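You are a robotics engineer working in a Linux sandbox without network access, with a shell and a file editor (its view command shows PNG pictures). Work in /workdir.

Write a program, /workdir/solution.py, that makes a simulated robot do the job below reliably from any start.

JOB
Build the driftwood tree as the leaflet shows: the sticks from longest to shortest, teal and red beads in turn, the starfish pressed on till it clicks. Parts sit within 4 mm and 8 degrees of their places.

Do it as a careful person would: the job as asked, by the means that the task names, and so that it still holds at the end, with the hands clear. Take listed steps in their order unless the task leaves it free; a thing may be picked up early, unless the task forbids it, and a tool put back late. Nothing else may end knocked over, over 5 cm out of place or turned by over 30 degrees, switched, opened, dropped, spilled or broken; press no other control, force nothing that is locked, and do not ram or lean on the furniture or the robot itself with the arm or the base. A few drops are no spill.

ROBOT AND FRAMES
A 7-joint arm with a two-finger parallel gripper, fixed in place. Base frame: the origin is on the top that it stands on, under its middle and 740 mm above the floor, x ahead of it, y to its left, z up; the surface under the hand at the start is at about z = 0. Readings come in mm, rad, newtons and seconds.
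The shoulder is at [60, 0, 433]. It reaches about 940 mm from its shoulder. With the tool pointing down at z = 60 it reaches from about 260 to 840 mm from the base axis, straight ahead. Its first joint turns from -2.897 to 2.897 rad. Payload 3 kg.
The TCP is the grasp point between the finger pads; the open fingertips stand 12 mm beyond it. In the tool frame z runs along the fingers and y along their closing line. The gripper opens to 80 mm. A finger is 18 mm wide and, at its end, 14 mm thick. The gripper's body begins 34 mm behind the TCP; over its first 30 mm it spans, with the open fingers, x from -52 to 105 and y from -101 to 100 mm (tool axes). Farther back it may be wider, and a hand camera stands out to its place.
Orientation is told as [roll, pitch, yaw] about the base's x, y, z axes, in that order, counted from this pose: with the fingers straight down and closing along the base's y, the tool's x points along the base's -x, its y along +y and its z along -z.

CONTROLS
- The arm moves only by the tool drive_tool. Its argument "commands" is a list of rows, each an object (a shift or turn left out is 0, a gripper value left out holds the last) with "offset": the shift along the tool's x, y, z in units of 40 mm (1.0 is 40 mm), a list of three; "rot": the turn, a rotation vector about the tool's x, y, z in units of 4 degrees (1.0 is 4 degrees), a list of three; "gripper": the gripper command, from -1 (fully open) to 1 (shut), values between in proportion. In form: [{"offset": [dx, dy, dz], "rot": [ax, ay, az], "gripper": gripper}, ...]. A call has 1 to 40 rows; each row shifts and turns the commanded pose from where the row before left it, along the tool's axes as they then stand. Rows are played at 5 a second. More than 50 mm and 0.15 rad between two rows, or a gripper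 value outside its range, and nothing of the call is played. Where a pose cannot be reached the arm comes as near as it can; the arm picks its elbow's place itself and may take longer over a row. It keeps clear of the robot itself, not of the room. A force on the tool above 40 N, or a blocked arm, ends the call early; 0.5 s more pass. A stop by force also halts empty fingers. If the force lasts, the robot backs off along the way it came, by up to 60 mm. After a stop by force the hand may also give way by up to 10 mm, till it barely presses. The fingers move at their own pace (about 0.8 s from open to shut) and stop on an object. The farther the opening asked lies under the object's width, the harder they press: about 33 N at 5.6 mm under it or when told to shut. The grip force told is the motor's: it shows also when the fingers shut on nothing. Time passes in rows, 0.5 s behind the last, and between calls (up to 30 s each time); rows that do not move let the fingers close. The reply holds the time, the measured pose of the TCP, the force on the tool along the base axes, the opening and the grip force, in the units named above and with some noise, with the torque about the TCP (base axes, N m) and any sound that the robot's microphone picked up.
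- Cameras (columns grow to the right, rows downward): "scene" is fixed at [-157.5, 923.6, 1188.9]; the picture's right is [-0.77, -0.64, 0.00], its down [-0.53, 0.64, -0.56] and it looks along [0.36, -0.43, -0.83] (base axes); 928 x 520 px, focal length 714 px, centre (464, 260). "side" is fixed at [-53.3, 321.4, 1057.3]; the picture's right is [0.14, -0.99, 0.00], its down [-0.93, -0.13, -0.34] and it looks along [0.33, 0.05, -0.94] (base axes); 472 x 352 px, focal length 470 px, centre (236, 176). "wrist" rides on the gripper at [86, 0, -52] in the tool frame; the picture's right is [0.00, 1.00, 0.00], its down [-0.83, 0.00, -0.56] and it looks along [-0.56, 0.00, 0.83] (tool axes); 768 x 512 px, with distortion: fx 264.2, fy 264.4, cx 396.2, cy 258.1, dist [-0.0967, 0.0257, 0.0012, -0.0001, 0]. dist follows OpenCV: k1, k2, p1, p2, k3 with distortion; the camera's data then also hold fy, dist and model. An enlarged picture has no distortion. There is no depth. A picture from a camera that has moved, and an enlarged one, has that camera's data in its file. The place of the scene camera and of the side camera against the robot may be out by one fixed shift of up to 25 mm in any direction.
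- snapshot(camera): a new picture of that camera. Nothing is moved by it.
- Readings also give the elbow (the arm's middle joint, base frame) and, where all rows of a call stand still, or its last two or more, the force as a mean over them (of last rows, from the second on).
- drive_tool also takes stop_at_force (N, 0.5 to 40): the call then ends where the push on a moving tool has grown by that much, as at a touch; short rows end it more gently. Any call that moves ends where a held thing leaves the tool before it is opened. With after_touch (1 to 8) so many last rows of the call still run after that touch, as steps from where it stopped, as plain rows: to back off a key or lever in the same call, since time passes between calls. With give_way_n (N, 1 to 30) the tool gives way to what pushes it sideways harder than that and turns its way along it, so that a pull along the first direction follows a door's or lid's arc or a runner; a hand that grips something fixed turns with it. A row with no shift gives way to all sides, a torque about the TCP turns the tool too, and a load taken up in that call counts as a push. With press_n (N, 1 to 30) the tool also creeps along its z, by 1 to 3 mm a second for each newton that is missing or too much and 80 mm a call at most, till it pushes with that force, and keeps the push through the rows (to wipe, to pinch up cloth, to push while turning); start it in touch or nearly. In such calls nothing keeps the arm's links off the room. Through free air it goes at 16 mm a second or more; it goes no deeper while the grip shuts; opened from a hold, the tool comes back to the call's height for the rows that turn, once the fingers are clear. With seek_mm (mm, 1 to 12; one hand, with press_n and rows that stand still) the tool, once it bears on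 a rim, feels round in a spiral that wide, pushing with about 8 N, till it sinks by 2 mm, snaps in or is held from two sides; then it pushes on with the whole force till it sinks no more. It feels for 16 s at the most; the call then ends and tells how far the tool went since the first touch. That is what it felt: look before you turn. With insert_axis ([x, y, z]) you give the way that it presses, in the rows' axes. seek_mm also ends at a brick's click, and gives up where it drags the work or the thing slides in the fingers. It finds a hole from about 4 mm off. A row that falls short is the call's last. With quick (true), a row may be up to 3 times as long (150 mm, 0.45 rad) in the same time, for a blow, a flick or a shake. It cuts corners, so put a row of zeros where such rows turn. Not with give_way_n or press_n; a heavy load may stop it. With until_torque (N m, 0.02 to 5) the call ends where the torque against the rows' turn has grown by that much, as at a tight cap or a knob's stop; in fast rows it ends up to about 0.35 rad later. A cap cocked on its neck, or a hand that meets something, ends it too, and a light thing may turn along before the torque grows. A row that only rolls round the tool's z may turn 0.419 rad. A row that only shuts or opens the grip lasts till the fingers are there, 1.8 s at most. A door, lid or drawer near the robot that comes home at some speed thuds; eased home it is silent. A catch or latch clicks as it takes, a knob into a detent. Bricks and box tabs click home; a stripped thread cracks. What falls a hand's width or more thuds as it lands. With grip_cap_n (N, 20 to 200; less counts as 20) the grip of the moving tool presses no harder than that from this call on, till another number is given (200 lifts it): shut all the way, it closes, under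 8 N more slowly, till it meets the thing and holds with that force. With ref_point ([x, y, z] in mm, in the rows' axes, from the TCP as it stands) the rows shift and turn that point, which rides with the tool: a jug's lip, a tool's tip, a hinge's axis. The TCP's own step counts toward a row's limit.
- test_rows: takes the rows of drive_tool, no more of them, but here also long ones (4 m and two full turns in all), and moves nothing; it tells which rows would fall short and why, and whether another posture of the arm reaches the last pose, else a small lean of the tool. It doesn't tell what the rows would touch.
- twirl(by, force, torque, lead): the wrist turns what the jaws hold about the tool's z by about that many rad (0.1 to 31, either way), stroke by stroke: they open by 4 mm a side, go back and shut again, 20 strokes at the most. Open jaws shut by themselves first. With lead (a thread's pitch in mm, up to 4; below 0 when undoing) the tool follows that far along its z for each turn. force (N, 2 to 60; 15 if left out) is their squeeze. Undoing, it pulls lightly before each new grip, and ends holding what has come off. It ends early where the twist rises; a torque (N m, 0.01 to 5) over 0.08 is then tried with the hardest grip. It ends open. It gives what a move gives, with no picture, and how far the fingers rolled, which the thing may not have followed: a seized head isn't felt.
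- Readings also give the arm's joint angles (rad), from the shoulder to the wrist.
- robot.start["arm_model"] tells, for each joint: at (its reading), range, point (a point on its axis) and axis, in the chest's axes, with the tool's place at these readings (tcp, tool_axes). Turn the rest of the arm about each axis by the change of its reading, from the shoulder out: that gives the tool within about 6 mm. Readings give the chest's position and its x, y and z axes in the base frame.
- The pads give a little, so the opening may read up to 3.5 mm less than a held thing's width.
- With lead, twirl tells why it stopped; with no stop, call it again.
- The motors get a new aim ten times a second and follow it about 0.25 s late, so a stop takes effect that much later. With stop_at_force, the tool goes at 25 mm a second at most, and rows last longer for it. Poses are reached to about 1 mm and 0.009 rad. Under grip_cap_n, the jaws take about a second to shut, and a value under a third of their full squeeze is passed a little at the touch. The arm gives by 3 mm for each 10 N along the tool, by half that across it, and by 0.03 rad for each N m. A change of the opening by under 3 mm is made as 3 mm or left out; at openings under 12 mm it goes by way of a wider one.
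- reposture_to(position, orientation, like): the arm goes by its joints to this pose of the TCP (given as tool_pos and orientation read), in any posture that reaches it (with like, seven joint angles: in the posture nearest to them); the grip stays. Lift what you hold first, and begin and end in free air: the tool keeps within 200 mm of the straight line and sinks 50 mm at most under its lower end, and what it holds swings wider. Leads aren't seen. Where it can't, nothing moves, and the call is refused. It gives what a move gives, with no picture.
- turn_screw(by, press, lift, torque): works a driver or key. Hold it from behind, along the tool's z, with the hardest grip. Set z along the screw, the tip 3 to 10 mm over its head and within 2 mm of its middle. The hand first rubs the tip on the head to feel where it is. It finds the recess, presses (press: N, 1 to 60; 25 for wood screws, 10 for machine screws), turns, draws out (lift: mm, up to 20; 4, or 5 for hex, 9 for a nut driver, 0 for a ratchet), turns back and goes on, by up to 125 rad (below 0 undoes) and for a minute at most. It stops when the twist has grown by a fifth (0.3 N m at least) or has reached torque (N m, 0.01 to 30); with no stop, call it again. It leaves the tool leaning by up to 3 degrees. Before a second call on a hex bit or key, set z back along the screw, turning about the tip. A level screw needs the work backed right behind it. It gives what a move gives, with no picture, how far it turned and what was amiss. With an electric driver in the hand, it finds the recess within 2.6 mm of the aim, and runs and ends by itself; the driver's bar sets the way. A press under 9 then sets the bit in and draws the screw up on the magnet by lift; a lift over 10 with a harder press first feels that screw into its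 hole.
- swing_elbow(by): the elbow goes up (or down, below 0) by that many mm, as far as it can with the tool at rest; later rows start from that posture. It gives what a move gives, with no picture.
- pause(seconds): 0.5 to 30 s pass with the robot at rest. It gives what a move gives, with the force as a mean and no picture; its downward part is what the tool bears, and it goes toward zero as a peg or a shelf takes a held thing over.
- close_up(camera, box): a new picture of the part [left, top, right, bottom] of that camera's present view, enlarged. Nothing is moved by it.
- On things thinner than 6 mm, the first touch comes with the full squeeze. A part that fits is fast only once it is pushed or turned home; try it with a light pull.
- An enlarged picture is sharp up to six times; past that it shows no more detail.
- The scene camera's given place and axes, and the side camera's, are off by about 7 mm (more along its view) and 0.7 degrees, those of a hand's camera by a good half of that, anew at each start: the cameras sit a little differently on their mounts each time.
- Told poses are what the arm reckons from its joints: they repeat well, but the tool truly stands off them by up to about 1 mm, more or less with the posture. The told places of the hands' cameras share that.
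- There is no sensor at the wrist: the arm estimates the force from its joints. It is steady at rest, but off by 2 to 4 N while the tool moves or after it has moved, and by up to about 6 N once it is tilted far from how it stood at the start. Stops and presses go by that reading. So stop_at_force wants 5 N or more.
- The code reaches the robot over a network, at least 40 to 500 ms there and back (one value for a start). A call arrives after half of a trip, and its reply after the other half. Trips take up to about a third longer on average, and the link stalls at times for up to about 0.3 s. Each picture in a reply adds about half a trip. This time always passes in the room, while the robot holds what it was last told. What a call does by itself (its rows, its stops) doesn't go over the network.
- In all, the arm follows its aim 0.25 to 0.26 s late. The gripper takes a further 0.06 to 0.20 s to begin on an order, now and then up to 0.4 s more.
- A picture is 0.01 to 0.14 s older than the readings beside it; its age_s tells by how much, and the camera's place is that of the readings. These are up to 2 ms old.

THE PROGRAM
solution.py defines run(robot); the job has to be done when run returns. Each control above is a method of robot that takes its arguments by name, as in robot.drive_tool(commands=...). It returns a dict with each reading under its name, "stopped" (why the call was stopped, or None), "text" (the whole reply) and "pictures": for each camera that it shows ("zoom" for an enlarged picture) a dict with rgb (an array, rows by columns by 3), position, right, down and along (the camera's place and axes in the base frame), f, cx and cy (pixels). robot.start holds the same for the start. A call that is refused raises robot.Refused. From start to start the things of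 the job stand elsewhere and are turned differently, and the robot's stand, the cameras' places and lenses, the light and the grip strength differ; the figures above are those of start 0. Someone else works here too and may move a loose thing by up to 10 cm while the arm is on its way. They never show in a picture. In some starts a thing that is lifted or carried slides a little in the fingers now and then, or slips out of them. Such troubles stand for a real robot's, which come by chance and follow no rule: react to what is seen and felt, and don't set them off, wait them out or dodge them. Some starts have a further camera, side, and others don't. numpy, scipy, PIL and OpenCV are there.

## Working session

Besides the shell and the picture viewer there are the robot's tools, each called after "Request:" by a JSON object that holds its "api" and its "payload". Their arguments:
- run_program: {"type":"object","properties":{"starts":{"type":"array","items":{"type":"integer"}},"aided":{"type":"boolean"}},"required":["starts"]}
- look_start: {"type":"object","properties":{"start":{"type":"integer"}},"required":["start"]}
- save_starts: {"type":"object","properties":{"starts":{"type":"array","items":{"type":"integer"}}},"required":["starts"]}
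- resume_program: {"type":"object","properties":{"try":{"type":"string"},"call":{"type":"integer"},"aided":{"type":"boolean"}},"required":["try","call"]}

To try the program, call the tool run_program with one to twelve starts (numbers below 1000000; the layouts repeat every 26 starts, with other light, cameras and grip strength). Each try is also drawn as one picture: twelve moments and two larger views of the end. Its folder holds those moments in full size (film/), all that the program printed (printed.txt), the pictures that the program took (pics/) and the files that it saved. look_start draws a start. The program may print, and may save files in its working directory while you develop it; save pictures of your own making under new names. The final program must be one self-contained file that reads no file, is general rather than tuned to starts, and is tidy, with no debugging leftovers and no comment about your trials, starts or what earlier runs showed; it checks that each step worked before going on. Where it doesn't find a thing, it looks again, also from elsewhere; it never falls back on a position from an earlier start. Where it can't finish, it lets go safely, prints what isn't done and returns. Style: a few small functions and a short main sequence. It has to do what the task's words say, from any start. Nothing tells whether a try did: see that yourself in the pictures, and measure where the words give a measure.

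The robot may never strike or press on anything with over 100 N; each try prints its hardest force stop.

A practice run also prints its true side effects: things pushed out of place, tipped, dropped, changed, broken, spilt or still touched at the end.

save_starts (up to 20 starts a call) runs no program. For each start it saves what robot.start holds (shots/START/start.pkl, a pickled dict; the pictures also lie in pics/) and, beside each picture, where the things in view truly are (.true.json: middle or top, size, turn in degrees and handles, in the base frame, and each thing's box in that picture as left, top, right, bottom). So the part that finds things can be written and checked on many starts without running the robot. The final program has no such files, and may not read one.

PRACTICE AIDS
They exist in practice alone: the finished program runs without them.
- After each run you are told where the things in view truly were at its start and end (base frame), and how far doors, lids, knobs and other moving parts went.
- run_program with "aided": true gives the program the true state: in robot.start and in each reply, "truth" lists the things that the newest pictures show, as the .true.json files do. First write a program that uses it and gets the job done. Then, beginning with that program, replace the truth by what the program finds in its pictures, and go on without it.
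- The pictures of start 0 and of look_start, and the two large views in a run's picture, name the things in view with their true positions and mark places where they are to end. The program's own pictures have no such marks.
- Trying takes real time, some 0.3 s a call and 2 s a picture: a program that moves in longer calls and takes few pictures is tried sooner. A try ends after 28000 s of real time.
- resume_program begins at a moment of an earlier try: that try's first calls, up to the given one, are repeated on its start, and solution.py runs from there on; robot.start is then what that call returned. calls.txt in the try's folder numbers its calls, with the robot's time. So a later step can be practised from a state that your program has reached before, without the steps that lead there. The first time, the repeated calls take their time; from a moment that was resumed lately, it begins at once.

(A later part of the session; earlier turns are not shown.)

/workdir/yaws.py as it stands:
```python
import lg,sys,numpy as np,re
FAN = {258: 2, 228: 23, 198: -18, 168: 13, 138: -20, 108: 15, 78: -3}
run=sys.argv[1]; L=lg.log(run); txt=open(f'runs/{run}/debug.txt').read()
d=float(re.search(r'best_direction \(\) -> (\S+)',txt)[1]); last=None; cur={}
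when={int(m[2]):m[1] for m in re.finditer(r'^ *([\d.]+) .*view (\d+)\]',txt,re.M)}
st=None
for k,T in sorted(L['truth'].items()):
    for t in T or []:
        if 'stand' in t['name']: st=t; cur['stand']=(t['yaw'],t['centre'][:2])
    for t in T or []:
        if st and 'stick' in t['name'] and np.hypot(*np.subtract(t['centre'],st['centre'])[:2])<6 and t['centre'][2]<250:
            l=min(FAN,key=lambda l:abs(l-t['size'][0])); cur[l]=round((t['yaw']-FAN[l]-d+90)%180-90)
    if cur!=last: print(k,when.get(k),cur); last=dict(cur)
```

```bash
cd /workdir && ls && wc -l src/*.py && cat build.sh dbg.sh ed.py && cat src/h_main.py
```

```text
build.sh
collect.py
cur.py
dbg.sh
dev.py
ed.py
heldset.py
kin.py
lg.py
lib0.py
maps.py
mont.py
pics
rect.py
rodset.py
rows.pkl
runs
shots
slides.py
solution.py
src
src_v1
src_v2
src_v3
src_v4
start0
t.py
t10.py
t11.py
t2.py
t3.py
t4.py
t5.py
t6.py
t7.py
t8.py
t9.py
topview.py
truth.py
view
why.py
yaws.py
  134 src/a_head.py
   84 src/b_view.py
   89 src/c_parts.py
  178 src/d_fit.py
   85 src/debug.py
  188 src/e_table.py
  158 src/f_arm.py
  252 src/g_plan.py
  385 src/h_main.py
 1553 total
cat src/[a-z]_*.py > solution.py
[ "$1" = dev ] && cat src/debug.py >> solution.py
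python3 -c "import ast;ast.parse(open('solution.py').read())"
# usage: dbg.sh run t0 t1
awk -v a=$2 -v b=$3 '$1>=a && $1<=b' runs/$1/debug.txt | grep -vE "^ *[0-9.]+ (add|thread|enter|recover|move_aside|pick|held) TROUBLE|fit share (1.00|0.9)|(add|thread|enter) \(" | sed -E 's/; the commanded pose[a-zA-Z,'"'"' ]*//; s/np.float64//g; s/ \[[0-9.]+s, view/ [v/; s/the force on the tool changed by as much as was asked/touch/; s/(measured|held|pick) \(.*\) ->/\1/' | cut -c1-${4:-170}
def sub(f,a,b):
    s=open('src/'+f).read(); assert s.count(a)==1,(f,a,s.count(a)); open('src/'+f,'w').write(s.replace(a,b))
def func(f,name,new):
    import re
    s=open('src/'+f).read(); m=re.search(r'^( *)def %s\('%name,s,re.M); ind=m[1]
    e=re.search(r'\n\n+(?=%s\S|\S)'%ind,s[m.start():]); end=m.start()+e.start() if e else len(s.rstrip('\n'))
    while e and s[m.start()+e.end():].startswith(ind+'    '): raise SystemExit('nested')
    open('src/'+f,'w').write(s[:m.start()]+new.strip('\n')+s[end:])

# ---------------------------------------------------------------- looking

def survey(arm, table):
    """Looks over the whole table, from other places too if something is missing; tells whether all is there."""
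    pairs = []
    arm.grip(80)
    for distance, first in ((470, -99), (600, -82), (370, -82)):
        azimuths = np.arange(first, 100, 33) * (1 if polar(arm.pose)[0] < 0 else -1)
        for azimuth, yaw in zip(azimuths, (90, -90) * 4):
            arm.travel(posed(azimuth, distance, yaw, 22, 410))
            left = arm.view()
            arm.go(arm.pose @ frame(40 * Y))
            pairs.append((left, arm.view()))
        if not table.stand:
            arm.mount = true_mount(Plan(view.mounted(np.eye(4))) for pair in pairs for view in pair)
        pairs = [[view.mounted(arm.mount) for view in pair] for pair in pairs]
        points = np.concatenate([relief(*pair) for pair in pairs])
        if table.take_stock([Plan(view) for pair in pairs for view in pair], points):
            return True
    return False


def plan_over(arm, xy):
    """A picture of a place from above."""
    azimuth, distance = bearing(xy - SHOULDER), np.clip(norm(xy - SHOULDER), 350, 660)
    arm.travel(posed(azimuth, distance, 90 if polar(arm.pose)[2] > -20 else -90, 22, 365))
    return Plan(arm.view())


def look_at(arm, table, part):
    """Looks at a part and its surroundings; tells whether the part is seen."""
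    plan = plan_over(arm, part.xy)
    if part in table.refresh(plan) and part.kind != "star":
        return True
    seen = star_in([plan], part.xy, 150) if part.kind == "star" else part.failures and table.toppled_in([plan], part)
    if seen and part.kind in PROFILE:
        view = arm.close_view(at_height(seen.xy, 12), 30)
        guesses = [replace(seen, toppled=False), *(replace(seen, yaw=yaw) for yaw in range(0, 360, 15))]
        seen = max((outline_fit(view, guess) for guess in guesses), key=lambda pair: pair[0])[1]
    if seen:
        part.xy, part.yaw, part.lying, part.toppled = seen.xy, seen.yaw, seen.lying, seen.toppled
    return bool(seen)


def measured(arm, spot):
    """The spot of a part on the table as a close view shows it, or None if the part is not there."""
    pose, height = spot.pose(), HEIGHT[spot.kind]
    if spot.kind == "star" or spot.toppled:
        share, spot = outline_fit(arm.close_view(carry(pose, height / 2.2 * Z)[0], 16 + height / 2), spot)
        return spot if share > 0.25 else None
    view = arm.close_view(at_height(spot.xy, height), 22)
    pose = hole_fit(view, spot.kind, pose, np.array([5, 5, 10, 0, 0, 0]))
    if pose is None or abs(pose[2, 3]) > 2 + 0.1 * (view.eye[2] - height):
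        return None
    steep = view.eye[2] > height + 60
    return replace(spot, xy=view.onto(carry(pose, height * Z)[0], height) if steep else pose[:2, 3])


def held(arm):
    """The grasp as a close view shows it now."""
    part, grasp = arm.load
    meant, roll = arm.pose @ grasp.hold, 10 * (part.kind in PROFILE)
    if part.kind == "star":
        view = arm.close_view(carry(meant, 20 * Z)[0], 42)
        pose, share = fit([view], star_outline, meant, np.array([3, 3, 3, 4, 4, 4]), (4, 2, 1, 0.6))
        fast = share > 0.18
    else:
        view = arm.close_view(carry(meant, HEIGHT[part.kind] * Z)[0], 20)
        pose = hole_fit(view, part.kind, meant, np.array([3, 3, 2, roll, roll, 0]))
        lean, shift = (np.inf, np.inf) if pose is None else norm((pose - meant)[:3, 2:].T)
        fast = max(20 * lean, shift - grasp.lever() / 20) < 5 + min(part.failures, 3)
    if not fast or arm.lost_load():
        raise Trouble(f"the {part.kind} has slipped")
    return replace(grasp, hold=inv(arm.pose) @ (frame(pose[:3, 3], meant[:3, :3]) if roll else pose))


def find_rod(arm, table, pose, joints):
    """Measures the rod's tip from both sides of the held part; if it is not there, looks for the stone first."""
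    for _ in range(2):
        pose = frame(at_height(table.stand.xy - (pose @ arm.load[1].hold)[:2, 3], 0)) @ pose
        arm.travel(raised(pose), joints)
        views = []
        for lookout in lookouts(pose, held(arm).hold):
            arm.go(lookout)
            views.append(arm.close_view(at_height(table.stand.xy, ROD_TOP - 10), 28))
        xy = rod_fit(views, table.stand.xy, max(table.tops()[-1] + 4, 245))
        if xy is not None:
            table.stand.xy = xy
            return
        table.follow_stand(plan_over(arm, table.stand.xy))
    raise Trouble("the rod is not where it was seen")


def sits(arm, table):
    """Whether the newest part is seen around the rod, on top of the others; the trunk is told by its darkness."""
    plan, ring = plan_over(arm, table.stand.xy), heading(np.arange(0, 360, 20))
    top, stone = at_height(table.stand.xy + 7.5 * ring, table.tops()[-1]), at_height(table.stand.xy + 50 * ring, 35)
    kind = min(("stick", "teal", "red"), key=lambda kind: np.median(norm(plan.behind(plan.tint, top) - TINT[kind])))
    dark = np.median(plan.behind(plan.light, stone)) - np.median(plan.behind(plan.light, top)) > 0.62
    return table.tree[-1].kind == ("trunk" if kind == "stick" and dark else kind)


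# ---------------------------------------------------------------- handling

def first_reachable(arm, options):
    """Goes over the first option whose way down the robot itself also accepts."""
    for spot, grasp, way, joints in islice(options, 8):
        arm.travel(way[-1], joints)
        if arm.reaches(*way[::-1]):
            return spot, grasp, way
    return None


def touch_down(arm, pose):
    """Feels down toward a pose and a little beyond; tells whether the hand came to rest near it."""
    free = arm.move(raised(pose, pose[2, 3] + 3), stop_at_force=7)
    free = free and arm.move(raised(pose, pose[2, 3] - 6), step=1, stop_at_force=6)
    return not free and arm.pose[2, 3] < pose[2, 3] + 14


def pick(arm, part, options):
    """Takes the part and lifts it; tells whether there was a way to."""
    chosen = first_reachable(arm, options)
    if not chosen:
        return False
    spot, grasp, way = chosen
    arm.grip(grasp.opening)
    arm.way_out = way[1:]
    arm.go(way[3], *([way[2] + 0.4 * (way[3] - way[2])] if part.kind == "star" else way[2:0:-1]))
    seen = measured(arm, spot)
    if not seen or norm(seen.xy - spot.xy) > 7:
        raise Trouble(f"the {part.kind} is not where it was seen")
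    way[:2] = [seen.pose() @ inv(spot.pose()) @ pose for pose in way[:2]]
    arm.way_out = way[1:]
    arm.go(*way[2:0:-1] if part.kind == "star" else way[1:2])
    arm.settle(way[1])
    if not arm.move(way[0], stop_at_force=8) and arm.pose[2, 3] > way[0][2, 3] + 2.5:
        raise Trouble(f"the fingers met something above the {part.kind}")
    hold = inv(arm.pose) @ seen.pose() @ grasp.drag
    arm.grip(0)
    if not -10 < arm.gap - grasp.width < 4:
        arm.grip(grasp.opening)
        raise Trouble(f"the fingers did not close on the {part.kind}")
    arm.load = part, replace(grasp, hold=hold, width=arm.gap, opening=grasp.width + 13, drag=np.eye(4))
    arm.withdraw()
    return True


def put_down(arm, table):
    """Lays the held part on open wood, or else back where it was."""
    part, grasp = arm.load
    for last in False, False, False, True:
        spots = [replace(part)] if last else free_spots(table, part)
        chosen = first_reachable(arm, table_options(arm.chain, table, part, spots, [grasp]))
        if chosen:
            spot, _, way = chosen
            arm.way_out = way[1:]
            arm.go(*way[3:0:-1])
            if touch_down(arm, way[0]) or last:
                arm.release()
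                part.xy, part.yaw = spot.xy, spot.yaw
                return arm.withdraw()
            table.clutter[norm(table.GRID - spot.xy) < 60] += table.OFF_TABLE
    raise Trouble(f"there is no room to put the {part.kind} down")


def reach_for(arm, part, options):
    """Brings the hand to just above the first option that can be reached; gives its spot and its pose."""
    chosen = first_reachable(arm, options)
    if not chosen:
        raise Trouble(f"the hand cannot get at the {part.kind}")
    spot, grasp, way = chosen
    arm.grip(grasp.opening)
    arm.way_out = way[1:]
    arm.go(*way[3:0:-1])
    return spot, way[0]


def slide_out(arm, table, part):
    """Slides a part that the hand does not fit around toward open wood."""
    spot, pose = reach_for(arm, part, slide_options(arm.chain, table, part))
    if not touch_down(arm, pose):
        raise Trouble(f"the {part.kind} is not where it was seen")
    arm.way_out, start = [], arm.pose
    arm.move(raised(start, start[2, 3] - 1), frame(at_height(spot.xy - part.xy, -1)) @ start, step=3, stop_at_force=20)
    part.xy = part.xy + (arm.pose - start)[:2, 3]
    arm.withdraw()


def set_upright(arm, table, part):
    """Gets a toppled part back on its face: a stick by a rising push at its top, a round one by a turn of the hand."""
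    options = list(islice(table_options(arm.chain, table, part, turned(part), righting_grasps(part)), 4))
    if options and part.kind == "stick":
        _, pose = reach_for(arm, part, options)
        arm.go(pose, stop_at_force=7)
        arm.way_out = []
        arm.move(frame(at_height(22 * unit(pose[:2, 3] - part.xy), 12)) @ pose, stop_at_force=7)
    elif pick(arm, part, options):
        tilt, part.toppled = polar(arm.pose)[3], False
        arm.load = part, grasp_at(part, (0, 0), 0, tilt - 65 * np.sign(tilt), arm.gap, 0)
        put_down(arm, table)
    else:
        slide_out(arm, table, part)


def enter(arm, table, yaw):
    """Feels the held part's hole onto the rod's tip; gives the grasp that did it."""
    for nudge in (0, 0), *(2 * heading(np.arange(45, 360, 90))):
        grasp = held(arm)
        over = frame(at_height(table.stand.xy + nudge, ROD_TOP + 4), turn("z", yaw)) @ inv(grasp.hold)
        arm.go(raised(over, over[2, 3] + 8))
        arm.settle(over)
        free = arm.move(raised(over, over[2, 3] - 13), step=2.5, stop_at_force=7)
        if free or (arm.pose @ grasp.hold)[2, 3] < ROD_TOP - 6:
            return held(arm) if grasp.lever() > 20 else grasp
        arm.go(raised(arm.pose, over[2, 3] + 8))
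    raise Trouble(f"the {arm.load[0].kind} does not go onto the rod")


def press_home(arm, seat):
    """Pushes the starfish down to about this height of the tool; tells whether it clicked."""
    arm.move(raised(arm.pose, seat), step=1, stop_at_force=6)
    z = arm.pose[2, 3]
    while not any(sound in str(arm.reply.get("heard")) for sound in ("snap", "click")):
        z -= 0.6
        if z < seat - 12 or arm.reply["wrist_force"][2] > 31:
            return False
        arm.move(raised(arm.pose, z))
    return True


def thread(arm, table):
    """Puts the held part on the rod and lowers it as far as the hand can follow; tells whether it may have swung."""
    part, grasp = arm.load
    (cost, pose, joints), = rod_options(arm.chain, table, part, [grasp], table.direction)
    if not np.isfinite(cost):
        raise Trouble(f"the hand cannot bring the {part.kind} to the rod")
    yaw = bearing((pose @ grasp.hold)[:2, 0])
    find_rod(arm, table, pose, joints)
    try:
        grasp = enter(arm, table, yaw)
        z = arm.pose[2, 3] + lowest(table, part, grasp) - (arm.pose @ grasp.hold)[2, 3]
        if part.kind == "star":
            table.clicked = press_home(arm, z)
        else:
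            arm.move(raised(arm.pose, z), stop_at_force=12)
    except Trouble:
        if not arm.lost_load():
            raise
    loose = arm.lost_load() or (arm.pose @ grasp.hold)[2, 3] > table.tops()[-1] + 8 or 8 < grasp.lever() < 28
    table.stack(part, yaw)
    arm.release()
    if part.kind == "star":
        arm.grip(80)
        arm.go(arm.pose @ frame(-45 * Z))
    arm.withdraw()
    return loose


def straighten(arm, table):
    """Closes the fingers on the newest stick, which turns it back if it has swung about the rod."""
    stick, below = table.tree[-1], copy(table)
    below.tree = table.tree[:-1]
    choice = [replace(grasp, opening=70) for grasp in grasps(stick, (-20, 0, 15, 25, 35, 42), 20)
              if lowest(below, stick, grasp) < below.tops()[-1] + 1 and not 8 < grasp.lever() < 28]
    cost, pose, joints = min(rod_options(arm.chain, below, stick, choice, table.direction), key=lambda option: option[0])
    if np.isfinite(cost):
        arm.travel(raised(pose), joints)
        arm.grip(70)
        arm.go(raised(pose, pose[2, 3] + 35))
        if arm.move(pose, stop_at_force=7):
            arm.grip(0)
            arm.grip(45)
        arm.withdraw()


# ---------------------------------------------------------------- the job

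def locate(arm, table, part):
    """Looks at a part and sets it upright if it has toppled; tells whether it is seen."""
    for _ in range(4):
        seen = look_at(arm, table, part)
        if not part.toppled or not seen:
            return seen
        set_upright(arm, table, part)
    raise Trouble(f"the {part.kind} stays on its side")


def move_aside(arm, table, part):
    """Moves a part from a tight spot to open wood."""
    part.moves += 1
    locate(arm, table, part)
    if pick(arm, part, table_options(arm.chain, table, part, turned(part), rough_grasps(part))):
        put_down(arm, table)
    else:
        slide_out(arm, table, part)


def add(arm, table, part):
    """One try at putting a part on the tree. If it is not seen there, it is looked for on the table."""
    locate(arm, table, part)
    if not pick(arm, part, direct_options(arm.chain, table, part)):
        part.failures += part.moves > 1
        return move_aside(arm, table, part)
    loose = thread(arm, table)
    if not (table.clicked if part.kind == "star" else sits(arm, table)):
        top = table.tree.pop()
        table.parts.append(replace(top, xy=table.stand.xy, failures=part.failures + 1))
        if survey(arm, table) or (part.kind, part.length) not in table.missing():
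            return
        table.stack(top, top.yaw)
    if part.kind == "stick" and loose:
        straighten(arm, table)


def next_job(arm, table):
    """What to do next, and with which part: before a stick goes on, what it could put out of reach is moved aside."""
    if not table.next_part():
        survey(arm, table)
    part = table.next_part()
    for other in blocked_parts(arm.chain, table) if part and part.kind == "stick" else []:
        if other is not part and other.moves < 3:
            return move_aside, other
    return add, part


def recover(arm, table, part):
    """Gets the hand up and empty, and finds out where the part now is."""
    arm.note(arm.robot.pause(seconds=1))
    part, grasp = arm.load or (part, None)
    if grasp and arm.lost_load():
        part.xy = (arm.pose @ grasp.hold)[:2, 3]
        arm.release()
    arm.withdraw()
    if arm.load:
        put_down(arm, table)
    part.failures += 1
    if part in table.parts and not (look_at(arm, table, part) and part.failures % 3):
        survey(arm, table)


def build(arm, table):
    """Adds the parts in their order, as long as there is progress."""
    effort, part = Counter(), None
    while (step := len(table.tree)) < len(STEPS) and effort[step] < 50:
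        try:
            effort[step] += 1
            if part:
                recover(arm, table, part)
            job, part = next_job(arm, table)
            if not part:
                return
            effort[step] += 3 * (job is add)
            job(arm, table, part)
            part = None
        except (Trouble, arm.robot.Refused) as trouble:
            print(f"Trying again: {trouble}.")


def finish(arm, table):
    """Presses on the starfish's top if it has not clicked yet, and takes the hand away."""
    azimuth, distance = polar(table.stand.pose())[:2]
    if len(table.tree) == len(STEPS) and not table.clicked:
        arm.travel(posed(azimuth, distance, 0, 0, 365))
        arm.grip(0)
        table.clicked = press_home(arm, table.tops()[-1] + 11)
    if arm.load:
        put_down(arm, table)
    arm.travel(posed(azimuth - np.copysign(25, azimuth), 450, 0, 0, 420))


def run(robot):
    arm, table = Arm(robot), Table()
    try:
        survey(arm, table)
        if table.stand:
            table.direction = best_direction(arm.chain, table)
            build(arm, table)
            finish(arm, table)
    except (Trouble, robot.Refused) as trouble:
        print(f"Stopped: {trouble}.")
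    undone = [f"{kind} {length or ''}".strip() for kind, length in STEPS[len(table.tree):]]
    undone += ["the starfish's click"] * (not table.clicked)
    print("Not done: " + ", ".join(undone) if undone else "The tree is built.")
```

```bash
cd /workdir && cat src/a_head.py src/f_arm.py src/g_plan.py
```

```text
"""Builds the driftwood tree: trunk, sticks and beads in turn, starfish on top.

Lengths are in mm and angles in degrees, joint angles aside. A pose is a 4 x 4
matrix in the base frame. A part's own frame lies at the lower mouth of its hole,
with z along the hole and x along a stick or across the starfish's plane.
"""
from collections import Counter
from copy import copy
from dataclasses import dataclass, field, replace
from functools import partial
from itertools import islice, product

import cv2
import numpy as np
from numpy.linalg import inv
from scipy import ndimage
from scipy.optimize import least_squares
from scipy.spatial.transform import Rotation

# The kit in the leaflet's order: FAN maps the sticks' lengths to their angles from above.
FAN = {258: 2, 228: 23, 198: -18, 168: 13, 138: -20, 108: 15, 78: -3}
BEADS = ("teal", "red") * 3 + ("teal",)
STEPS = [("trunk", 0), *(step for length, bead in zip(FAN, BEADS) for step in (("stick", length), (bead, 0))),
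         ("star", 0)]
HEIGHT = {"stand": 35.0, "trunk": 28.0, "stick": 15.0, "teal": 13.2, "red": 13.2, "star": 68.0}
WIDTH = {"stand": 140.0, "trunk": 31.0, "stick": 28.0, "teal": 22.0, "red": 22.0, "star": 68.0}
TINT = {"stick": (-0.25, -0.28, 0.1), "trunk": (-0.14, -0.22, -0.11),
        "teal": (-0.83, -0.37, 0.02), "red": (0.48, -0.25, -0.03)}
BEAD = (8.4, 0), (10.6, 3.1), (11.35, 6.6), (10.6, 10.1), (8.4, 13.2)
PROFILE = {"trunk": ((15.7, 0), (15.05, 28)), "teal": BEAD, "red": BEAD}
HOLE_RADIUS, ROD_RADIUS, ROD_TOP = 4.12, 3.0, 275.0

X, Y, Z = np.eye(3)
DOWN = np.diag([-1.0, 1.0, -1.0])
SHOULDER = np.array([60.0, 0.0])


class Trouble(Exception):
    """A step did not work."""


# ---------------------------------------------------------------- geometry

def turn(axis, degrees):
    return Rotation.from_euler(axis, degrees, degrees=True).as_matrix()


def spin(vector):
    return Rotation.from_rotvec(vector, degrees=True).as_matrix()


def facing(yaw, tilt):
    """A tool orientation; a positive tilt raises the camera's side of the hand."""
    return turn("z", yaw) @ DOWN @ turn("y", tilt)


def frame(position, rotation=np.eye(3)):
    return np.vstack([np.column_stack([rotation, position]), [0, 0, 0, 1]])


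def carry(pose, points):
    return points @ np.swapaxes(pose[..., :3, :3], -1, -2) + pose[..., None, :3, 3]


def heading(degrees):
    return np.stack([np.cos(np.radians(degrees)), np.sin(np.radians(degrees))], -1)


def bearing(vector):
    return np.degrees(np.arctan2(vector[..., 1], vector[..., 0]))


def wrap(degrees, period=360):
    return (degrees + period / 2) % period - period / 2


def at_height(xy, z):
    xy, z = np.broadcast_arrays(xy, np.asarray(z)[..., None])
    return np.concatenate([xy, z[..., :1]], -1)


def norm(vectors):
    return np.sqrt(np.einsum("...i,...i->...", vectors, vectors))


def unit(vectors):
    return vectors / norm(vectors)[..., None]


def square(middle, half, step):
    """A grid of points around the middle."""
    ticks = np.arange(-half, half + step / 2, step)
    return middle + np.stack(np.meshgrid(ticks, ticks, indexing="ij"), -1)


def along(corners, step):
    """Points on the line through the corners, at most a step apart."""
    corners = np.array(corners, float)
    legs = [np.linspace(a, b, int(norm(b - a) / step) + 1, False) for a, b in zip(corners, corners[1:])]
    return np.concatenate(legs + [corners[-1:]])


@dataclass(eq=False)
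class Part:
    """A thing of the kit. lying: the starfish is on its face. toppled: another part is on its side."""
    kind: str
    xy: np.ndarray
    yaw: float = 0.0
    length: float = 0.0
    lying: bool = False
    toppled: bool = False
    failures: int = 0
    moves: int = 0

    def attitude(self):
        """Its pose against the spot of the table that it rests on."""
        if self.toppled:
            return frame([0, HEIGHT[self.kind] / 2, WIDTH[self.kind] / 2 - 1], turn("x", 90))
        return frame(12.8 * self.lying * Z, turn("y", 99 * self.lying))

    def pose(self):
        return frame(at_height(self.xy, 0), turn("z", self.yaw)) @ self.attitude()

    def bulk(self):
        """The room that it takes: two ends, a radius around the line between them, and a height."""
        ahead, across, radius = heading(self.yaw), heading(self.yaw + 90), WIDTH[self.kind] / 2
        if self.lying:
            return self.xy + np.outer([32, 33], ahead), radius + 1, 26
        if self.kind == "star":
            return self.xy + np.outer([-21, 21], across), 13, HEIGHT["star"]
        ends = self.xy + np.outer([-1, 1], ahead) * max(self.length / 2 - 11, 0)
        return ends, radius, 2 * radius if self.toppled else HEIGHT[self.kind]


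# ---------------------------------------------------------------- the arm

class Chain:
    """The arm's kinematics, for many postures at once."""

    def __init__(self, start):
        model, chest = start["arm_model"], np.array(start["chest position"])
        self.at, (self.low, self.high) = np.array(model["at"]), np.array(model["range"]).T
        self.points, self.axes = model["point"] + chest, unit(np.array(model["axis"]))
        self.tool = frame(model["tcp"] + chest, Rotation.from_matrix(np.transpose(model["tool_axes"])).as_matrix())

    def forward(self, joints):
        """The tool's poses, and a point and the direction of each joint's axis."""
        pose, points, axes = np.tile(np.eye(4), (len(joints), 1, 1)), [], []
        for point, axis, angles in zip(self.points, self.axes, (joints - self.at).T):
            points.append(pose[:, :3] @ np.append(point, 1))
            axes.append(pose[:, :3, :3] @ axis)
            pose[:, :3, :3] = pose[:, :3, :3] @ Rotation.from_rotvec(np.outer(angles, axis)).as_matrix()
            pose[:, :3, 3] = points[-1] - pose[:, :3, :3] @ point
        return pose @ self.tool, np.stack(points, 1), np.stack(axes, 1)

    def inverse(self, poses, joints=None):
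        """Joint angles for the poses, with the elbow up and the joints off their limits; and which are reached."""
        if joints is None:
            azimuth, _, yaw = np.radians(polar(poses).T[:3])
            joints = np.outer(azimuth, np.eye(7)[0]) - np.outer(yaw, np.eye(7)[6]) + (0, 0.3, 0, 2, 0, 0.8, 0)
        for round_ in range(30):
            now, points, axes = self.forward(joints)
            twist = Rotation.from_matrix(poses[:, :3, :3] @ now[:, :3, :3].swapaxes(1, 2)).as_rotvec()
            error = np.hstack([(poses - now)[:, :3, 3] / 300, twist])[..., None]
            effect = np.concatenate([np.cross(axes, now[:, None, :3, 3] - points) / 300, axes], 2)
            undo = effect @ inv(effect.swapaxes(1, 2) @ effect + 1e-3 * np.eye(6))
            pull = np.clip(joints, self.low + 0.4, self.high - 0.4) - joints * (1, 1, 1.3, 1, 1, 1, 1)
            pull = pull[..., None] * 0.3 * (round_ < 24)
            step = (pull + undo @ (error - effect.swapaxes(1, 2) @ pull))[..., 0]
            step /= np.maximum(1, np.abs(step).max(1, keepdims=True) / 0.4)
            joints = np.clip(joints + step, self.low + 0.06, self.high - 0.06)
        return joints, norm(error[..., 0]) < 3e-3

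    def bulk(self, joints):
        """Points on the undersides of balls that cover the wrist and the forearm."""
        tool, points, axes = self.forward(joints)
        balls = [(tool[:, :3, 3] - back * tool[:, :3, 2], 50) for back in (180, 238)]
        balls += [(points[:, 5] - back * axes[:, 4] + side * axes[:, 5], radius) for back, side, radius in (
            (0, -3, 54), (0, 38, 54), (0, 79, 54), (65, 80, 38), (115, 75, 38), (165, 55, 46), (210, 0, 62), (290, 0, 62))]
        share = np.linspace(0, 1, 110)
        bowl = at_height(np.sqrt(share)[:, None] * heading(137.5 * np.arange(110)), -np.sqrt(1 - share))
        return np.concatenate([middle[:, None] + radius * bowl for middle, radius in balls], 1)


def polar(poses):
    """Azimuth and distance from the shoulder, yaw against the azimuth, tilt and height."""
    out = poses[..., :2, 3] - SHOULDER
    yaw = wrap(bearing(poses[..., :2, 1]) - bearing(out) - 135) + 45
    tilt = np.degrees(np.arctan2(poses[..., 2, 0], -poses[..., 2, 2]))
    return np.stack([bearing(out), norm(out), yaw, tilt, poses[..., 2, 3]], -1)


def posed(azimuth, distance, yaw, tilt, z):
    return frame(at_height(SHOULDER + distance * heading(azimuth), z), facing(azimuth + yaw, tilt))


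def raised(pose, z=None):
    """The pose at another height; by default high enough to pass over everything."""
    z = 365 + max(0, -100 * pose[2, 0] - 10) if z is None else z
    return frame(at_height(pose[:2, 3], z), pose[:3, :3])


class Arm:
    """Moves the hand and takes its pictures."""

    def __init__(self, robot):
        self.robot, self.chain, self.mount = robot, Chain(robot.start), np.eye(4)
        self.load, self.way_out = None, []
        self.lens = View(robot.start["pictures"]["wrist"], 80, self.mount)
        self.note(robot.start)

    def note(self, reply):
        self.pose = frame(reply["tool_pos"], Rotation.from_euler("xyz", reply["orientation"]).as_matrix() @ DOWN)
        self.joints, self.gap, self.reply = np.array(reply["joint angles"]), reply["finger_gap"], reply

    def rows(self, poses, step, angle):
        rows = []
        for last, pose in zip([self.pose, *poses], poses):
            change = inv(last) @ pose
            shift, twist = change[:3, 3], Rotation.from_matrix(change[:3, :3]).as_rotvec(degrees=True)
            count = int(max(norm(shift) / step, norm(twist) / angle)) + 1
            rows += [{"offset": list(spin(-twist * k / count) @ shift / count / 40), "rot": list(twist / count / 4)}
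                     for k in range(count)]
        return rows

    def reaches(self, *poses):
        return "would fall short" not in self.robot.test_rows(commands=self.rows(poses, 2000, 90))["text"]

    def move(self, *poses, step=35, **options):
        """Goes through the poses in straight lines; tells whether nothing stopped it."""
        rows = self.rows(poses, step, 7)
        for first in range(0, len(rows), 40):
            self.note(self.robot.drive_tool(commands=rows[first:first + 40], **options))
            if self.reply["stopped"]:
                return False
        return True

    def go(self, *poses, **options):
        if not self.move(*poses, **options):
            raise Trouble(f"the arm was stopped: {self.reply['stopped']}")

    def settle(self, pose):
        """Goes to the pose as exactly as the arm can tell."""
        for _ in range(4):
            self.go(pose)
            if norm((pose - self.pose)[:3, 3]) < 0.35:
                return

    def withdraw(self):
        """Goes up to the travelling height, by the way that it came down."""
        way = [pose for pose in self.way_out if pose[2, 3] > self.pose[2, 3]]
        if way or self.pose[2, 3] < raised(self.pose)[2, 3] - 10:
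            self.go(*way or [raised(self.pose)], step=25)
        self.way_out = []

    def travel(self, pose, joints=None):
        """Swings about the shoulder, high over the table, and arrives in the wanted posture."""
        self.withdraw()
        scale = np.array([10, 1, 5, 5, 1])
        corners = along([polar(self.pose) * scale, polar(pose) * scale], 34)[1:-1] / scale
        self.go(*(posed(*corner) for corner in corners), pose)
        joints = self.chain.inverse(pose[None])[0][0] if joints is None else joints
        if np.abs(joints - self.joints).max() > 0.12 or norm((pose - self.pose)[:3, 3]) > 5:
            angles = Rotation.from_matrix(pose[:3, :3] @ DOWN).as_euler("xyz")
            try:
                self.note(self.robot.reposture_to(position=list(pose[:3, 3]), orientation=list(angles), like=list(joints)))
            except self.robot.Refused:
                pass

    def grip(self, gap):
        self.note(self.robot.drive_tool(commands=[{"gripper": float(1 - min(gap, 80) / 40)}]))

    def lost_load(self):
        return self.gap < self.load[1].width - 5

    def release(self):
        self.grip(self.load[1].opening)
        self.load = None

    def view(self):
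        return View(self.robot.snapshot(camera="wrist")["pictures"]["wrist"], self.gap, self.mount)

    def close_view(self, point, radius):
        """An enlarged view of everything within the radius of a point."""
        point = carry(self.lens.tool @ inv(self.pose), point)[0]
        half = np.clip(self.lens.picture["f"] * radius / ((point - self.lens.eye) @ self.lens.axes[:, 2]), 45, 250)
        size, half = np.array(self.lens.rgb.shape[1::-1]), half * np.array([1.5, 1])
        middle = np.clip(self.lens.project(point), half, size - half)
        box = [int(side) for side in (*(middle - half), *(middle + half))]
        return View(self.robot.close_up(camera="wrist", box=box)["pictures"]["zoom"], self.gap, self.mount)


# ---------------------------------------------------------------- choosing grasps and ways

CROWDING_COST = np.array([0, 0.5, 2.5, np.inf])


def prism(corners, ys):
    outline = along([*corners, corners[0]], 4)
    return np.concatenate([np.insert(outline, 1, y, axis=1) for y in ys])


HAND = np.concatenate([
    prism([(-29, -113), (-20, -34), (20, -34), (29, -113)], np.linspace(-101, 101, 17)),
    prism([(-52, -84), (-52, -46), (-29, -46)], (-16, -8, 0, 8, 16)),
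    prism([(28, -88), (79, -70), (78, -62), (97, -49), (111, -70), (92, -83), (30, -103)], (-14, -7, 0, 7, 14)),
    *(at_height(46 * heading(np.arange(0, 360, 10)), z) for z in (-110, -125, -140, -155)),
    prism([(-25, -150), (-25, -112), (25, -112), (25, -150)], (-90, -78, -66, -54))])


def hand_points(gap):
    """Points on the hand, the camera and the fingers, in the tool's frame."""
    fingers = [(x, side * (gap / 2 + depth * min(14.5 + 0.3 * (12 - z), 27)), z) for x, side, depth, z in
               product((-9, -3, 3, 9), (-1, 1), (0, 0.5, 1), (12, 7, 2, -4, -12, -20, -28))]
    return np.concatenate([HAND, fingers])


def part_points(part):
    """Points on a part, in its own frame."""
    ends, radius, height = Part(part.kind, np.zeros(2), 0, part.length).bulk()
    if part.kind == "star":
        return np.concatenate([circle(13, 0, 12)[:, 0], 34 * Z + circle(33, 0, 5)[:, 0, ::-1]])
    outline = (along(ends, 10)[:, None] + (radius - 5) * heading(np.arange(0, 360, 60) + 30)).reshape(-1, 2)
    return np.concatenate([at_height(outline, 0), at_height(outline, height)])


@dataclass(eq=False)
class Grasp:
    """hold is the part's pose in the tool's frame; drag is how the closing fingers move it on the table."""
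    hold: np.ndarray
    width: float
    opening: float
    cost: float
    drag: np.ndarray = field(default_factory=lambda: np.eye(4))

    def lever(self):
        """How far from the hole the fingers are."""
        return norm(inv(self.hold)[:2, 3])


def grasp_at(part, xy, yaw, tilt, width, cost, z=None):
    """A grasp, given against the part as it lies; by default the fingertips stay just above the wood."""
    tool = frame(at_height(xy, z or 1.8 + heading(abs(tilt)) @ (12, 9)), facing(yaw, tilt))
    return Grasp(inv(tool) @ part.attitude(), width, width + 13, cost)


def notch_grasp(star, notch, yaw, tilt):
    """Takes the lying starfish between its arms; notch 0 has the fingers on both sides of the socket."""
    xy = (33.5, 0) - (9.7 - np.sign(90 - yaw) * 7 * np.tan(np.radians(tilt))) * heading(72 * notch)
    return grasp_at(star, xy, 72 * notch + yaw, tilt, 40, abs(tilt - 12) / 40 + (notch != 0))


def grasps(part, tilts=(0, 7, 15, 25, 35, 42), from_end=34):
    """Grasps with which the camera sees the part's hole and the hand can bring it to the rod.

    A stick that is held just beside its hole is apt to swing when it is let go.
    """
    if part.lying:
        return [notch_grasp(part, 0, 0, tilt) for tilt in (-10, 0, 9, 18)]
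    if part.kind == "star":
        return [grasp_at(part, (0, 0), 90, tilt, 11, abs(tilt - 20) / 60 + (z - 42) / 8, z)
                for z, tilt in product((42, 48), tilts[:-1])]
    offsets = {0: 0, 14: 1.5, -25: 1, 33: 0.1, 50: 0.2, -60: 0.25, 63: 0.25, 90: 1.4}
    return [grasp_at(part, (x, 0), 0, tilt, WIDTH[part.kind], offsets[x] + max(15 - tilt - x / 3, 0) / 25)
            for x, tilt in product(offsets, tilts)
            if abs(x) <= max(part.length / 2 - from_end, 0) and (tilt < 40 or part.length / 2 - x < 55)]


def rough_grasps(part):
    """Grasps that are good enough to move a part out of a tight spot."""
    if part.lying:
        return [notch_grasp(part, *way) for way in product((0, 2, 3), (0, 180), (-10, 0, 9, 18))]
    found = grasps(part, (-33, -25, -17, -8, 0, 7, 15, 25, 35, 45), 30)
    if part.kind == "star":
        return found + [grasp_at(part, (0, 0), 0, tilt, 64, 2, 46) for tilt in (-25, 0, 25)]
    drags = [(0, -19), (0, 19)] + [*product((-25, 25), (-14, 0, 14)), (-45, 0), (45, 0)] * bool(part.length)
    if not part.length:
        found += [grasp_at(part, (x, 0), 0, tilt, WIDTH[part.kind], 1) for x, tilt in ((-4, -33), (4, 51), (5, 54))]
    for grasp, (angle, shift) in product(list(found), drags):
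        pivot = frame(inv(grasp.hold)[:3, 3])
        drag = pivot @ frame(np.zeros(3), turn("z", angle)) @ frame(shift * Y) @ inv(pivot)
        opening = (grasp.width + 18 * heading(abs(angle))[1]) / heading(angle)[0] + 2 * abs(shift) + 11
        found.append(replace(grasp, drag=drag, opening=min(opening, 80), cost=grasp.cost + 3 + abs(angle) / 20))
    return found


def righting_grasps(part):
    """For a toppled stick, poses with one finger beside it; for a round part, steep grasps across its hole."""
    if part.kind == "stick":
        return [grasp_at(part, (0, y), 0, tilt, 67, abs(tilt) / 30, 17 + heading(abs(tilt)) @ (12, 9))
                for y, tilt in product((-28, 28), (-15, 0, 15, 30))]
    return [grasp_at(part, (0, 0), 90, tilt, WIDTH[part.kind], tilt < 0) for tilt in (-30, -20, 35, 45)]


def turned(part):
    """The part in all the turns that look the same."""
    step = 360 if part.lying else 15 if part.kind in PROFILE and not part.toppled else 180
    return [replace(part, yaw=part.yaw + extra) for extra in range(0, 360, step)]


def hand_costs(rate, poses, part, grasp):
    """How crowded it is for the hand and the part at each pose; inf where they would touch something."""
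    points = np.concatenate([hand_points(grasp.opening), carry(grasp.hold, part_points(part))])
    return CROWDING_COST[rate(carry(poses, points))]


def arm_costs(chain, rate, poses, costs, joints=None):
    """The costs of the poses with the arm's awkwardness added, and the joint angles for them."""
    free, angles, costs = np.isfinite(costs), np.zeros((len(poses), 7)), np.array(costs)
    if free.any():
        angles[free], reached = chain.inverse(poses[free], None if joints is None else np.tile(joints, (free.sum(), 1)))
        slack = np.minimum(angles[free] - chain.low, chain.high - angles[free]).min(1)
        costs[free] += np.where(reached, CROWDING_COST[rate(chain.bulk(angles[free]))], np.inf)
        costs[free] += 3 * np.maximum(0.35 - slack, 0) + 0.3 * np.abs(angles[free, 2]) + 0.03 * np.abs(angles[free, 6])
    return costs, angles


def way_up(chain, rate, part, grasp, pose, joints):
    """A free way from a grasp on the table to the travelling height, and the joint angles up there; or None."""
    azimuth, distance, _, tilt, _ = polar(pose)
    lift, back = part.bulk()[2] + 22 - pose[2, 3], -14 * (tilt > 48) * pose[:2, 2]
    shifts = [np.zeros(2)] * bool(distance > 300) + [
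        max(350 - distance, 60) * heading(azimuth + angle) for angle in (0, 35, -35, 75, -75, 120, -120, 180)]
    for shift in shifts:
        top = raised(frame(at_height(shift, 0)) @ pose)
        corners = pose[:3, 3] + [(0, 0, 0), (*back, lift), (*(shift * 55 / max(norm(shift), 55)), lift + 3), (*shift, 200)]
        corners = [*corners, top[:3, 3]]
        poses = np.array([frame(point, pose[:3, :3]) for point in along(corners, 14)[1:]])
        costs, angles = arm_costs(chain, rate, poses, hand_costs(rate, poses, part, grasp), joints)
        if np.isfinite(costs).all() and np.abs(np.diff(angles, axis=0)).max() < 0.3 and polar(top)[1] > 295:
            return [frame(corner, pose[:3, :3]) for corner in corners], angles[-1]
    return None


def table_options(chain, table, part, spots, choice):
    """Spot, grasp, way up and posture for each way to have the part in hand at one of the spots, the best first.

    The order is shuffled a little for a part that has given trouble more than once.
    """
    rate, places = table.crowding(part), np.array([spot.pose() for spot in spots])
    poses = [places @ grasp.drag @ inv(grasp.hold) for grasp in choice]
    whims = np.random.default_rng(part.failures).random(len(choice)) * np.clip(part.failures - 1, 0, 3)
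    costs = [hand_costs(rate, pose, part, grasp) + grasp.cost + whim for pose, grasp, whim in zip(poses, choice, whims)]
    poses = np.reshape(poses, (-1, 4, 4))
    costs, angles = arm_costs(chain, rate, poses, np.ravel(costs))
    for index in np.argsort(costs)[:min(40, np.isfinite(costs).sum())]:
        grasp, spot = choice[index // len(spots)], spots[index % len(spots)]
        way = way_up(chain, rate, spot, grasp, poses[index], angles[index])
        if way:
            yield spot, grasp, *way


def lookouts(pose, part):
    """Two poses beside the one that holds the part over the rod's tip; the camera sees the tip from both."""
    over = raised(pose, pose[2, 3] + ROD_TOP + 14 - (pose @ part)[2, 3])
    side = np.clip(0.55 * norm((part - View.LENS)[:3, 3]), 58, 95)
    return [over @ frame(side * Y), over @ frame(-side * Y)]


def lowest(table, part, grasp):
    """The height to which the part can be brought down the rod before the rod's tip meets the hand."""
    around = carry(inv(grasp.hold), np.concatenate([hand_points(grasp.width), [(0, 0, -200)]]))
    depth = np.min(around[norm(around[:, :2]) < 6.5, 2], initial=300) - 6
    return table.tops()[-1] if part.kind == "star" else max(table.tops()[-1] + 0.7, ROD_TOP - depth)


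def rod_options(chain, table, part, choice, direction):
    """For each grasp the cost, the tool's pose and the posture of the best way to let go on the rod."""
    rate, seat, poses, costs = table.crowding(part, True), table.tops()[-1], [], []
    if part.kind == "stick":
        yaws, extra = direction + FAN[part.length] + np.array([0, 180]), 0
    else:
        yaws = direction + np.arange(0, 360, 15 if part.kind == "star" else 30)
        extra = 8 * (np.abs(wrap(yaws - direction - 90, 180)) > 1) * (part.kind == "star")
    for grasp in choice:
        z = lowest(table, part, grasp)
        low = [frame(at_height(table.stand.xy, z), turn("z", yaw)) @ inv(grasp.hold) for yaw in yaws]
        poses.append(np.array([[pose, *lookouts(pose, grasp.hold), raised(pose)] for pose in low]))
        costs.append(hand_costs(rate, poses[-1], part, grasp) + np.reshape(extra + (z - seat) / (30 if part.length else 70), (-1, 1)))
    costs, angles = arm_costs(chain, table.crowding(part), np.reshape(poses, (-1, 4, 4)), np.ravel(costs))
    angles = angles.reshape(len(choice), -1, 4, 7)
    costs = np.where(np.ptp(angles, axis=2).max(2) < 1.3, costs.reshape(len(choice), -1, 4).max(2), np.inf)
    return [(costs[k, best], poses[k][best, 0], angles[k, best, 3]) for k, best in enumerate(costs.argmin(1))]


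def direct_options(chain, table, part):
    """The ways to take a part so that it can go straight onto the rod."""
    choice = grasps(part)
    choice = [replace(grasp, cost=grasp.cost + option[0])
              for grasp, option in zip(choice, rod_options(chain, table, part, choice, table.direction))]
    return table_options(chain, table, part, turned(part), choice)


def blocked_parts(chain, table):
    """Plays the rest of the build through; gives the parts that could not be taken directly in their turn."""
    future = copy(table)
    while part := len(future.tree) < len(STEPS) and future.next_part():
        if part.toppled or not any(direct_options(chain, future, part)):
            yield part
        future.stack(part, table.direction + FAN.get(part.length, 0))


def best_direction(chain, table):
    """The direction for the sticks that is easy to build and overhangs the fewest loose parts."""
    def cost(direction):
        tree = replace(table.stand, kind="stick", length=max(FAN))
        fan = np.concatenate([along(replace(tree, length=length, yaw=direction + angle).bulk()[0], 10)
                              for length, angle in FAN.items()])
        total = sum(4 * np.exp((45 - norm(fan - part.xy).min()) / 20) for part in table.parts if part.kind != "trunk")
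        for part in table.parts:
            if part.kind == "star" or part.length in list(FAN)[:3]:
                usual = [grasp for grasp in grasps(part) if grasp.cost < 0.3][-3:]
                total += min(20, *(option[0] for option in rod_options(chain, table, part, usual, direction)))
        return total
    return min(range(0, 180, 12), key=cost)


def free_spots(table, part):
    """Places on open wood, within easy reach, to put a part down."""
    room, spots = table.room(part), []
    for _ in range(8):
        xy = table.GRID.reshape(-1, 2)[room.argmax()]
        room[norm(table.GRID - xy) < 50] = -np.inf
        yaws = bearing(xy - SHOULDER) + np.arange(-90, 91 if part.lying else 270, 30)
        spots += [replace(part, xy=xy, yaw=yaw) for yaw in yaws]
    return spots


def slide_options(chain, table, part):
    """Like table_options, for shut fingertips that press on the part and slide it to the spot."""
    rate, room, height = table.crowding(part), table.room(part), 14.5 if part.lying else part.bulk()[2]
    offsets = {33 * part.lying + side * max(part.length / 2 - 17, 0) for side in (-1, 1)}
    presses = [grasp_at(part, (x, 0), yaw, tilt, 0, tilt / 20 + abs(x) / 100, height + heading(tilt) @ (12, 9))
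               for x, yaw, tilt in product(offsets, range(0, 360, 15), (0, 12, 25))]
    presses = [replace(press, opening=0) for press in presses]
    goals = part.xy + np.multiply.outer((40, 80, 130, 190), heading(part.yaw + np.arange(0, 360, 15))).reshape(-1, 2)
    tracks = [(goal, np.array([replace(part, xy=xy).pose() for xy in along([part.xy, goal], 15)[1:]]))
              for goal in goals[np.argsort(-room[table.cells(goals)])]]
    for goal, track in [pair for pair in tracks if rate(carry(pair[1], part_points(part))).max() < 3][:16]:
        choice = [replace(press, cost=press.cost + hand_costs(rate, track @ inv(press.hold), part, press).max())
                  for press in presses]
        for spot, press, *_ in islice(table_options(chain, table, part, [replace(part, xy=goal)], choice), 3):
            yield from ((spot, *option[1:]) for option in table_options(chain, table, part, [part], [press]))
```

```bash
cd /workdir && sh dbg.sh 024_start15 640 712 220; echo ------; python3 yaws.py 024_start15 | tail -30; cat lg.py; ls runs | tail -12
```

```text
  641.6 measured <stick168 [318.7 470.2] 356> [v 69]
  653.1 pick True [v 69]
  655.4 held <grasp at [50.1  0.5 16.3] rv [-0.1 15.2 -0.2] w 23.2> [v 70]
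  659.4    fit share 0.85 shift [0.4  0.47 0.  ] turn [0. 0. 0.]
  659.4    fit share 0.73 shift [-0.05 -0.03 -0.89] turn [0. 0. 0.]
  659.4 rod_fit () -> [316.65 347.25] [v 72]
  659.4 held <grasp at [50.2  0.2 16.5] rv [-0.1 15.2 -0.2] w 23.2> [v 73]
  667.8 held <grasp at [50.   0.6 16.8] rv [-0.1 15.2 -0.2] w 23.2> [v 74]
  678.8 sits () -> True [v 75]
  693.9 straighten () -> None [v 75]
  697.5 look_at (<red [408.7 183.9] 0>) -> True [v 76]
  705.5 first_reachable () -> (<red [408.7 183.9] 135>, <grasp at [-0.   0.  14.8] rv [0. 7. 0.] w 22.0>, (<pose [408.7 183.9  14.8] [107.   7.]>)) [v 76]
  710.5    fit share 0.83 shift [-2.97  2.04 -3.36] turn [0. 0. 0.]
  710.5    fit share 0.80 shift [-0.82 -0.06  0.02] turn [0. 0. 0.]
  710.5 measured <red [409.1 183.8] 135> [v 77]
------
0 None {'stand': (-90.0, [317.0, 348.0])}
30 318.1 {'stand': (-90.0, [317.0, 348.0]), 258: -1}
45 440.0 {'stand': (-90.0, [317.0, 348.0]), 258: -1, 228: 1}
60 557.4 {'stand': (-90.0, [317.0, 348.0]), 258: -1, 228: 1, 198: -1}
75 693.9 {'stand': (-90.0, [317.0, 348.0]), 258: -1, 228: 1, 198: -1, 168: 1}
76 705.5 {'stand': (-90.0, [317.0, 348.0]), 258: -1, 228: 1, 198: -1, 168: 23}
90 817.7 {'stand': (-90.0, [317.0, 348.0]), 258: -1, 228: 1, 198: -1, 168: 23, 138: -2}
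104 941.5 {'stand': (-90.0, [317.0, 348.0]), 258: -1, 228: 1, 198: -1, 168: 23, 138: -2, 108: 3}
118 1056.4 {'stand': (-90.0, [317.0, 348.0]), 258: -1, 228: 1, 198: -1, 168: 23, 138: -2, 108: 3, 78: -4}
125 1110.9 {'stand': (-90.0, [317.0, 348.0]), 258: -1, 228: 1, 198: -1, 168: 23, 138: -2, 108: 3, 78: -5}
import pickle,cv2,numpy as np,glob,sys
def log(run):
    L=pickle.load(open(glob.glob(f'runs/{run}*/log.pkl')[0] if '_' not in run else f'runs/{run}/log.pkl','rb'))
    return L
def view(C,L,i):
    p,gap,mount,pose=L['views'][i]; p=dict(p); p['rgb']=cv2.imdecode(p['rgb'],1); return C.View(p,gap,mount)
def overlay(L,i,w=480):
    p=L['views'][i][0]; im=cv2.imdecode(p['rgb'],1).copy()
    for c in L['calls']:
        if c[0]=='fit' and c[1]-c[2]<i<=c[1]:
            for u,v in c[5][i-c[1]+c[2]-1]: cv2.circle(im,(int(u*8),int(v*8)),12,(0,255,0),-1,cv2.LINE_AA,3)
    im=cv2.resize(im,(w,w*2//3),interpolation=cv2.INTER_AREA); cv2.putText(im,str(i),(5,20),0,.6,(255,255,0),2); return im
if __name__=='__main__':
    import dev
    L=log(sys.argv[1]); ids=list(eval(sys.argv[2])); cols=int(sys.argv[3]) if len(sys.argv)>3 else 3
    dev.show('a',[overlay(L,i,1440//max(cols,2)) for i in ids],cols)
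021_start17
022_start17
023_start10
023_start39
023_start43
023_start51
024_start11
024_start12
024_start14
024_start15
024_start16
024_start77
```

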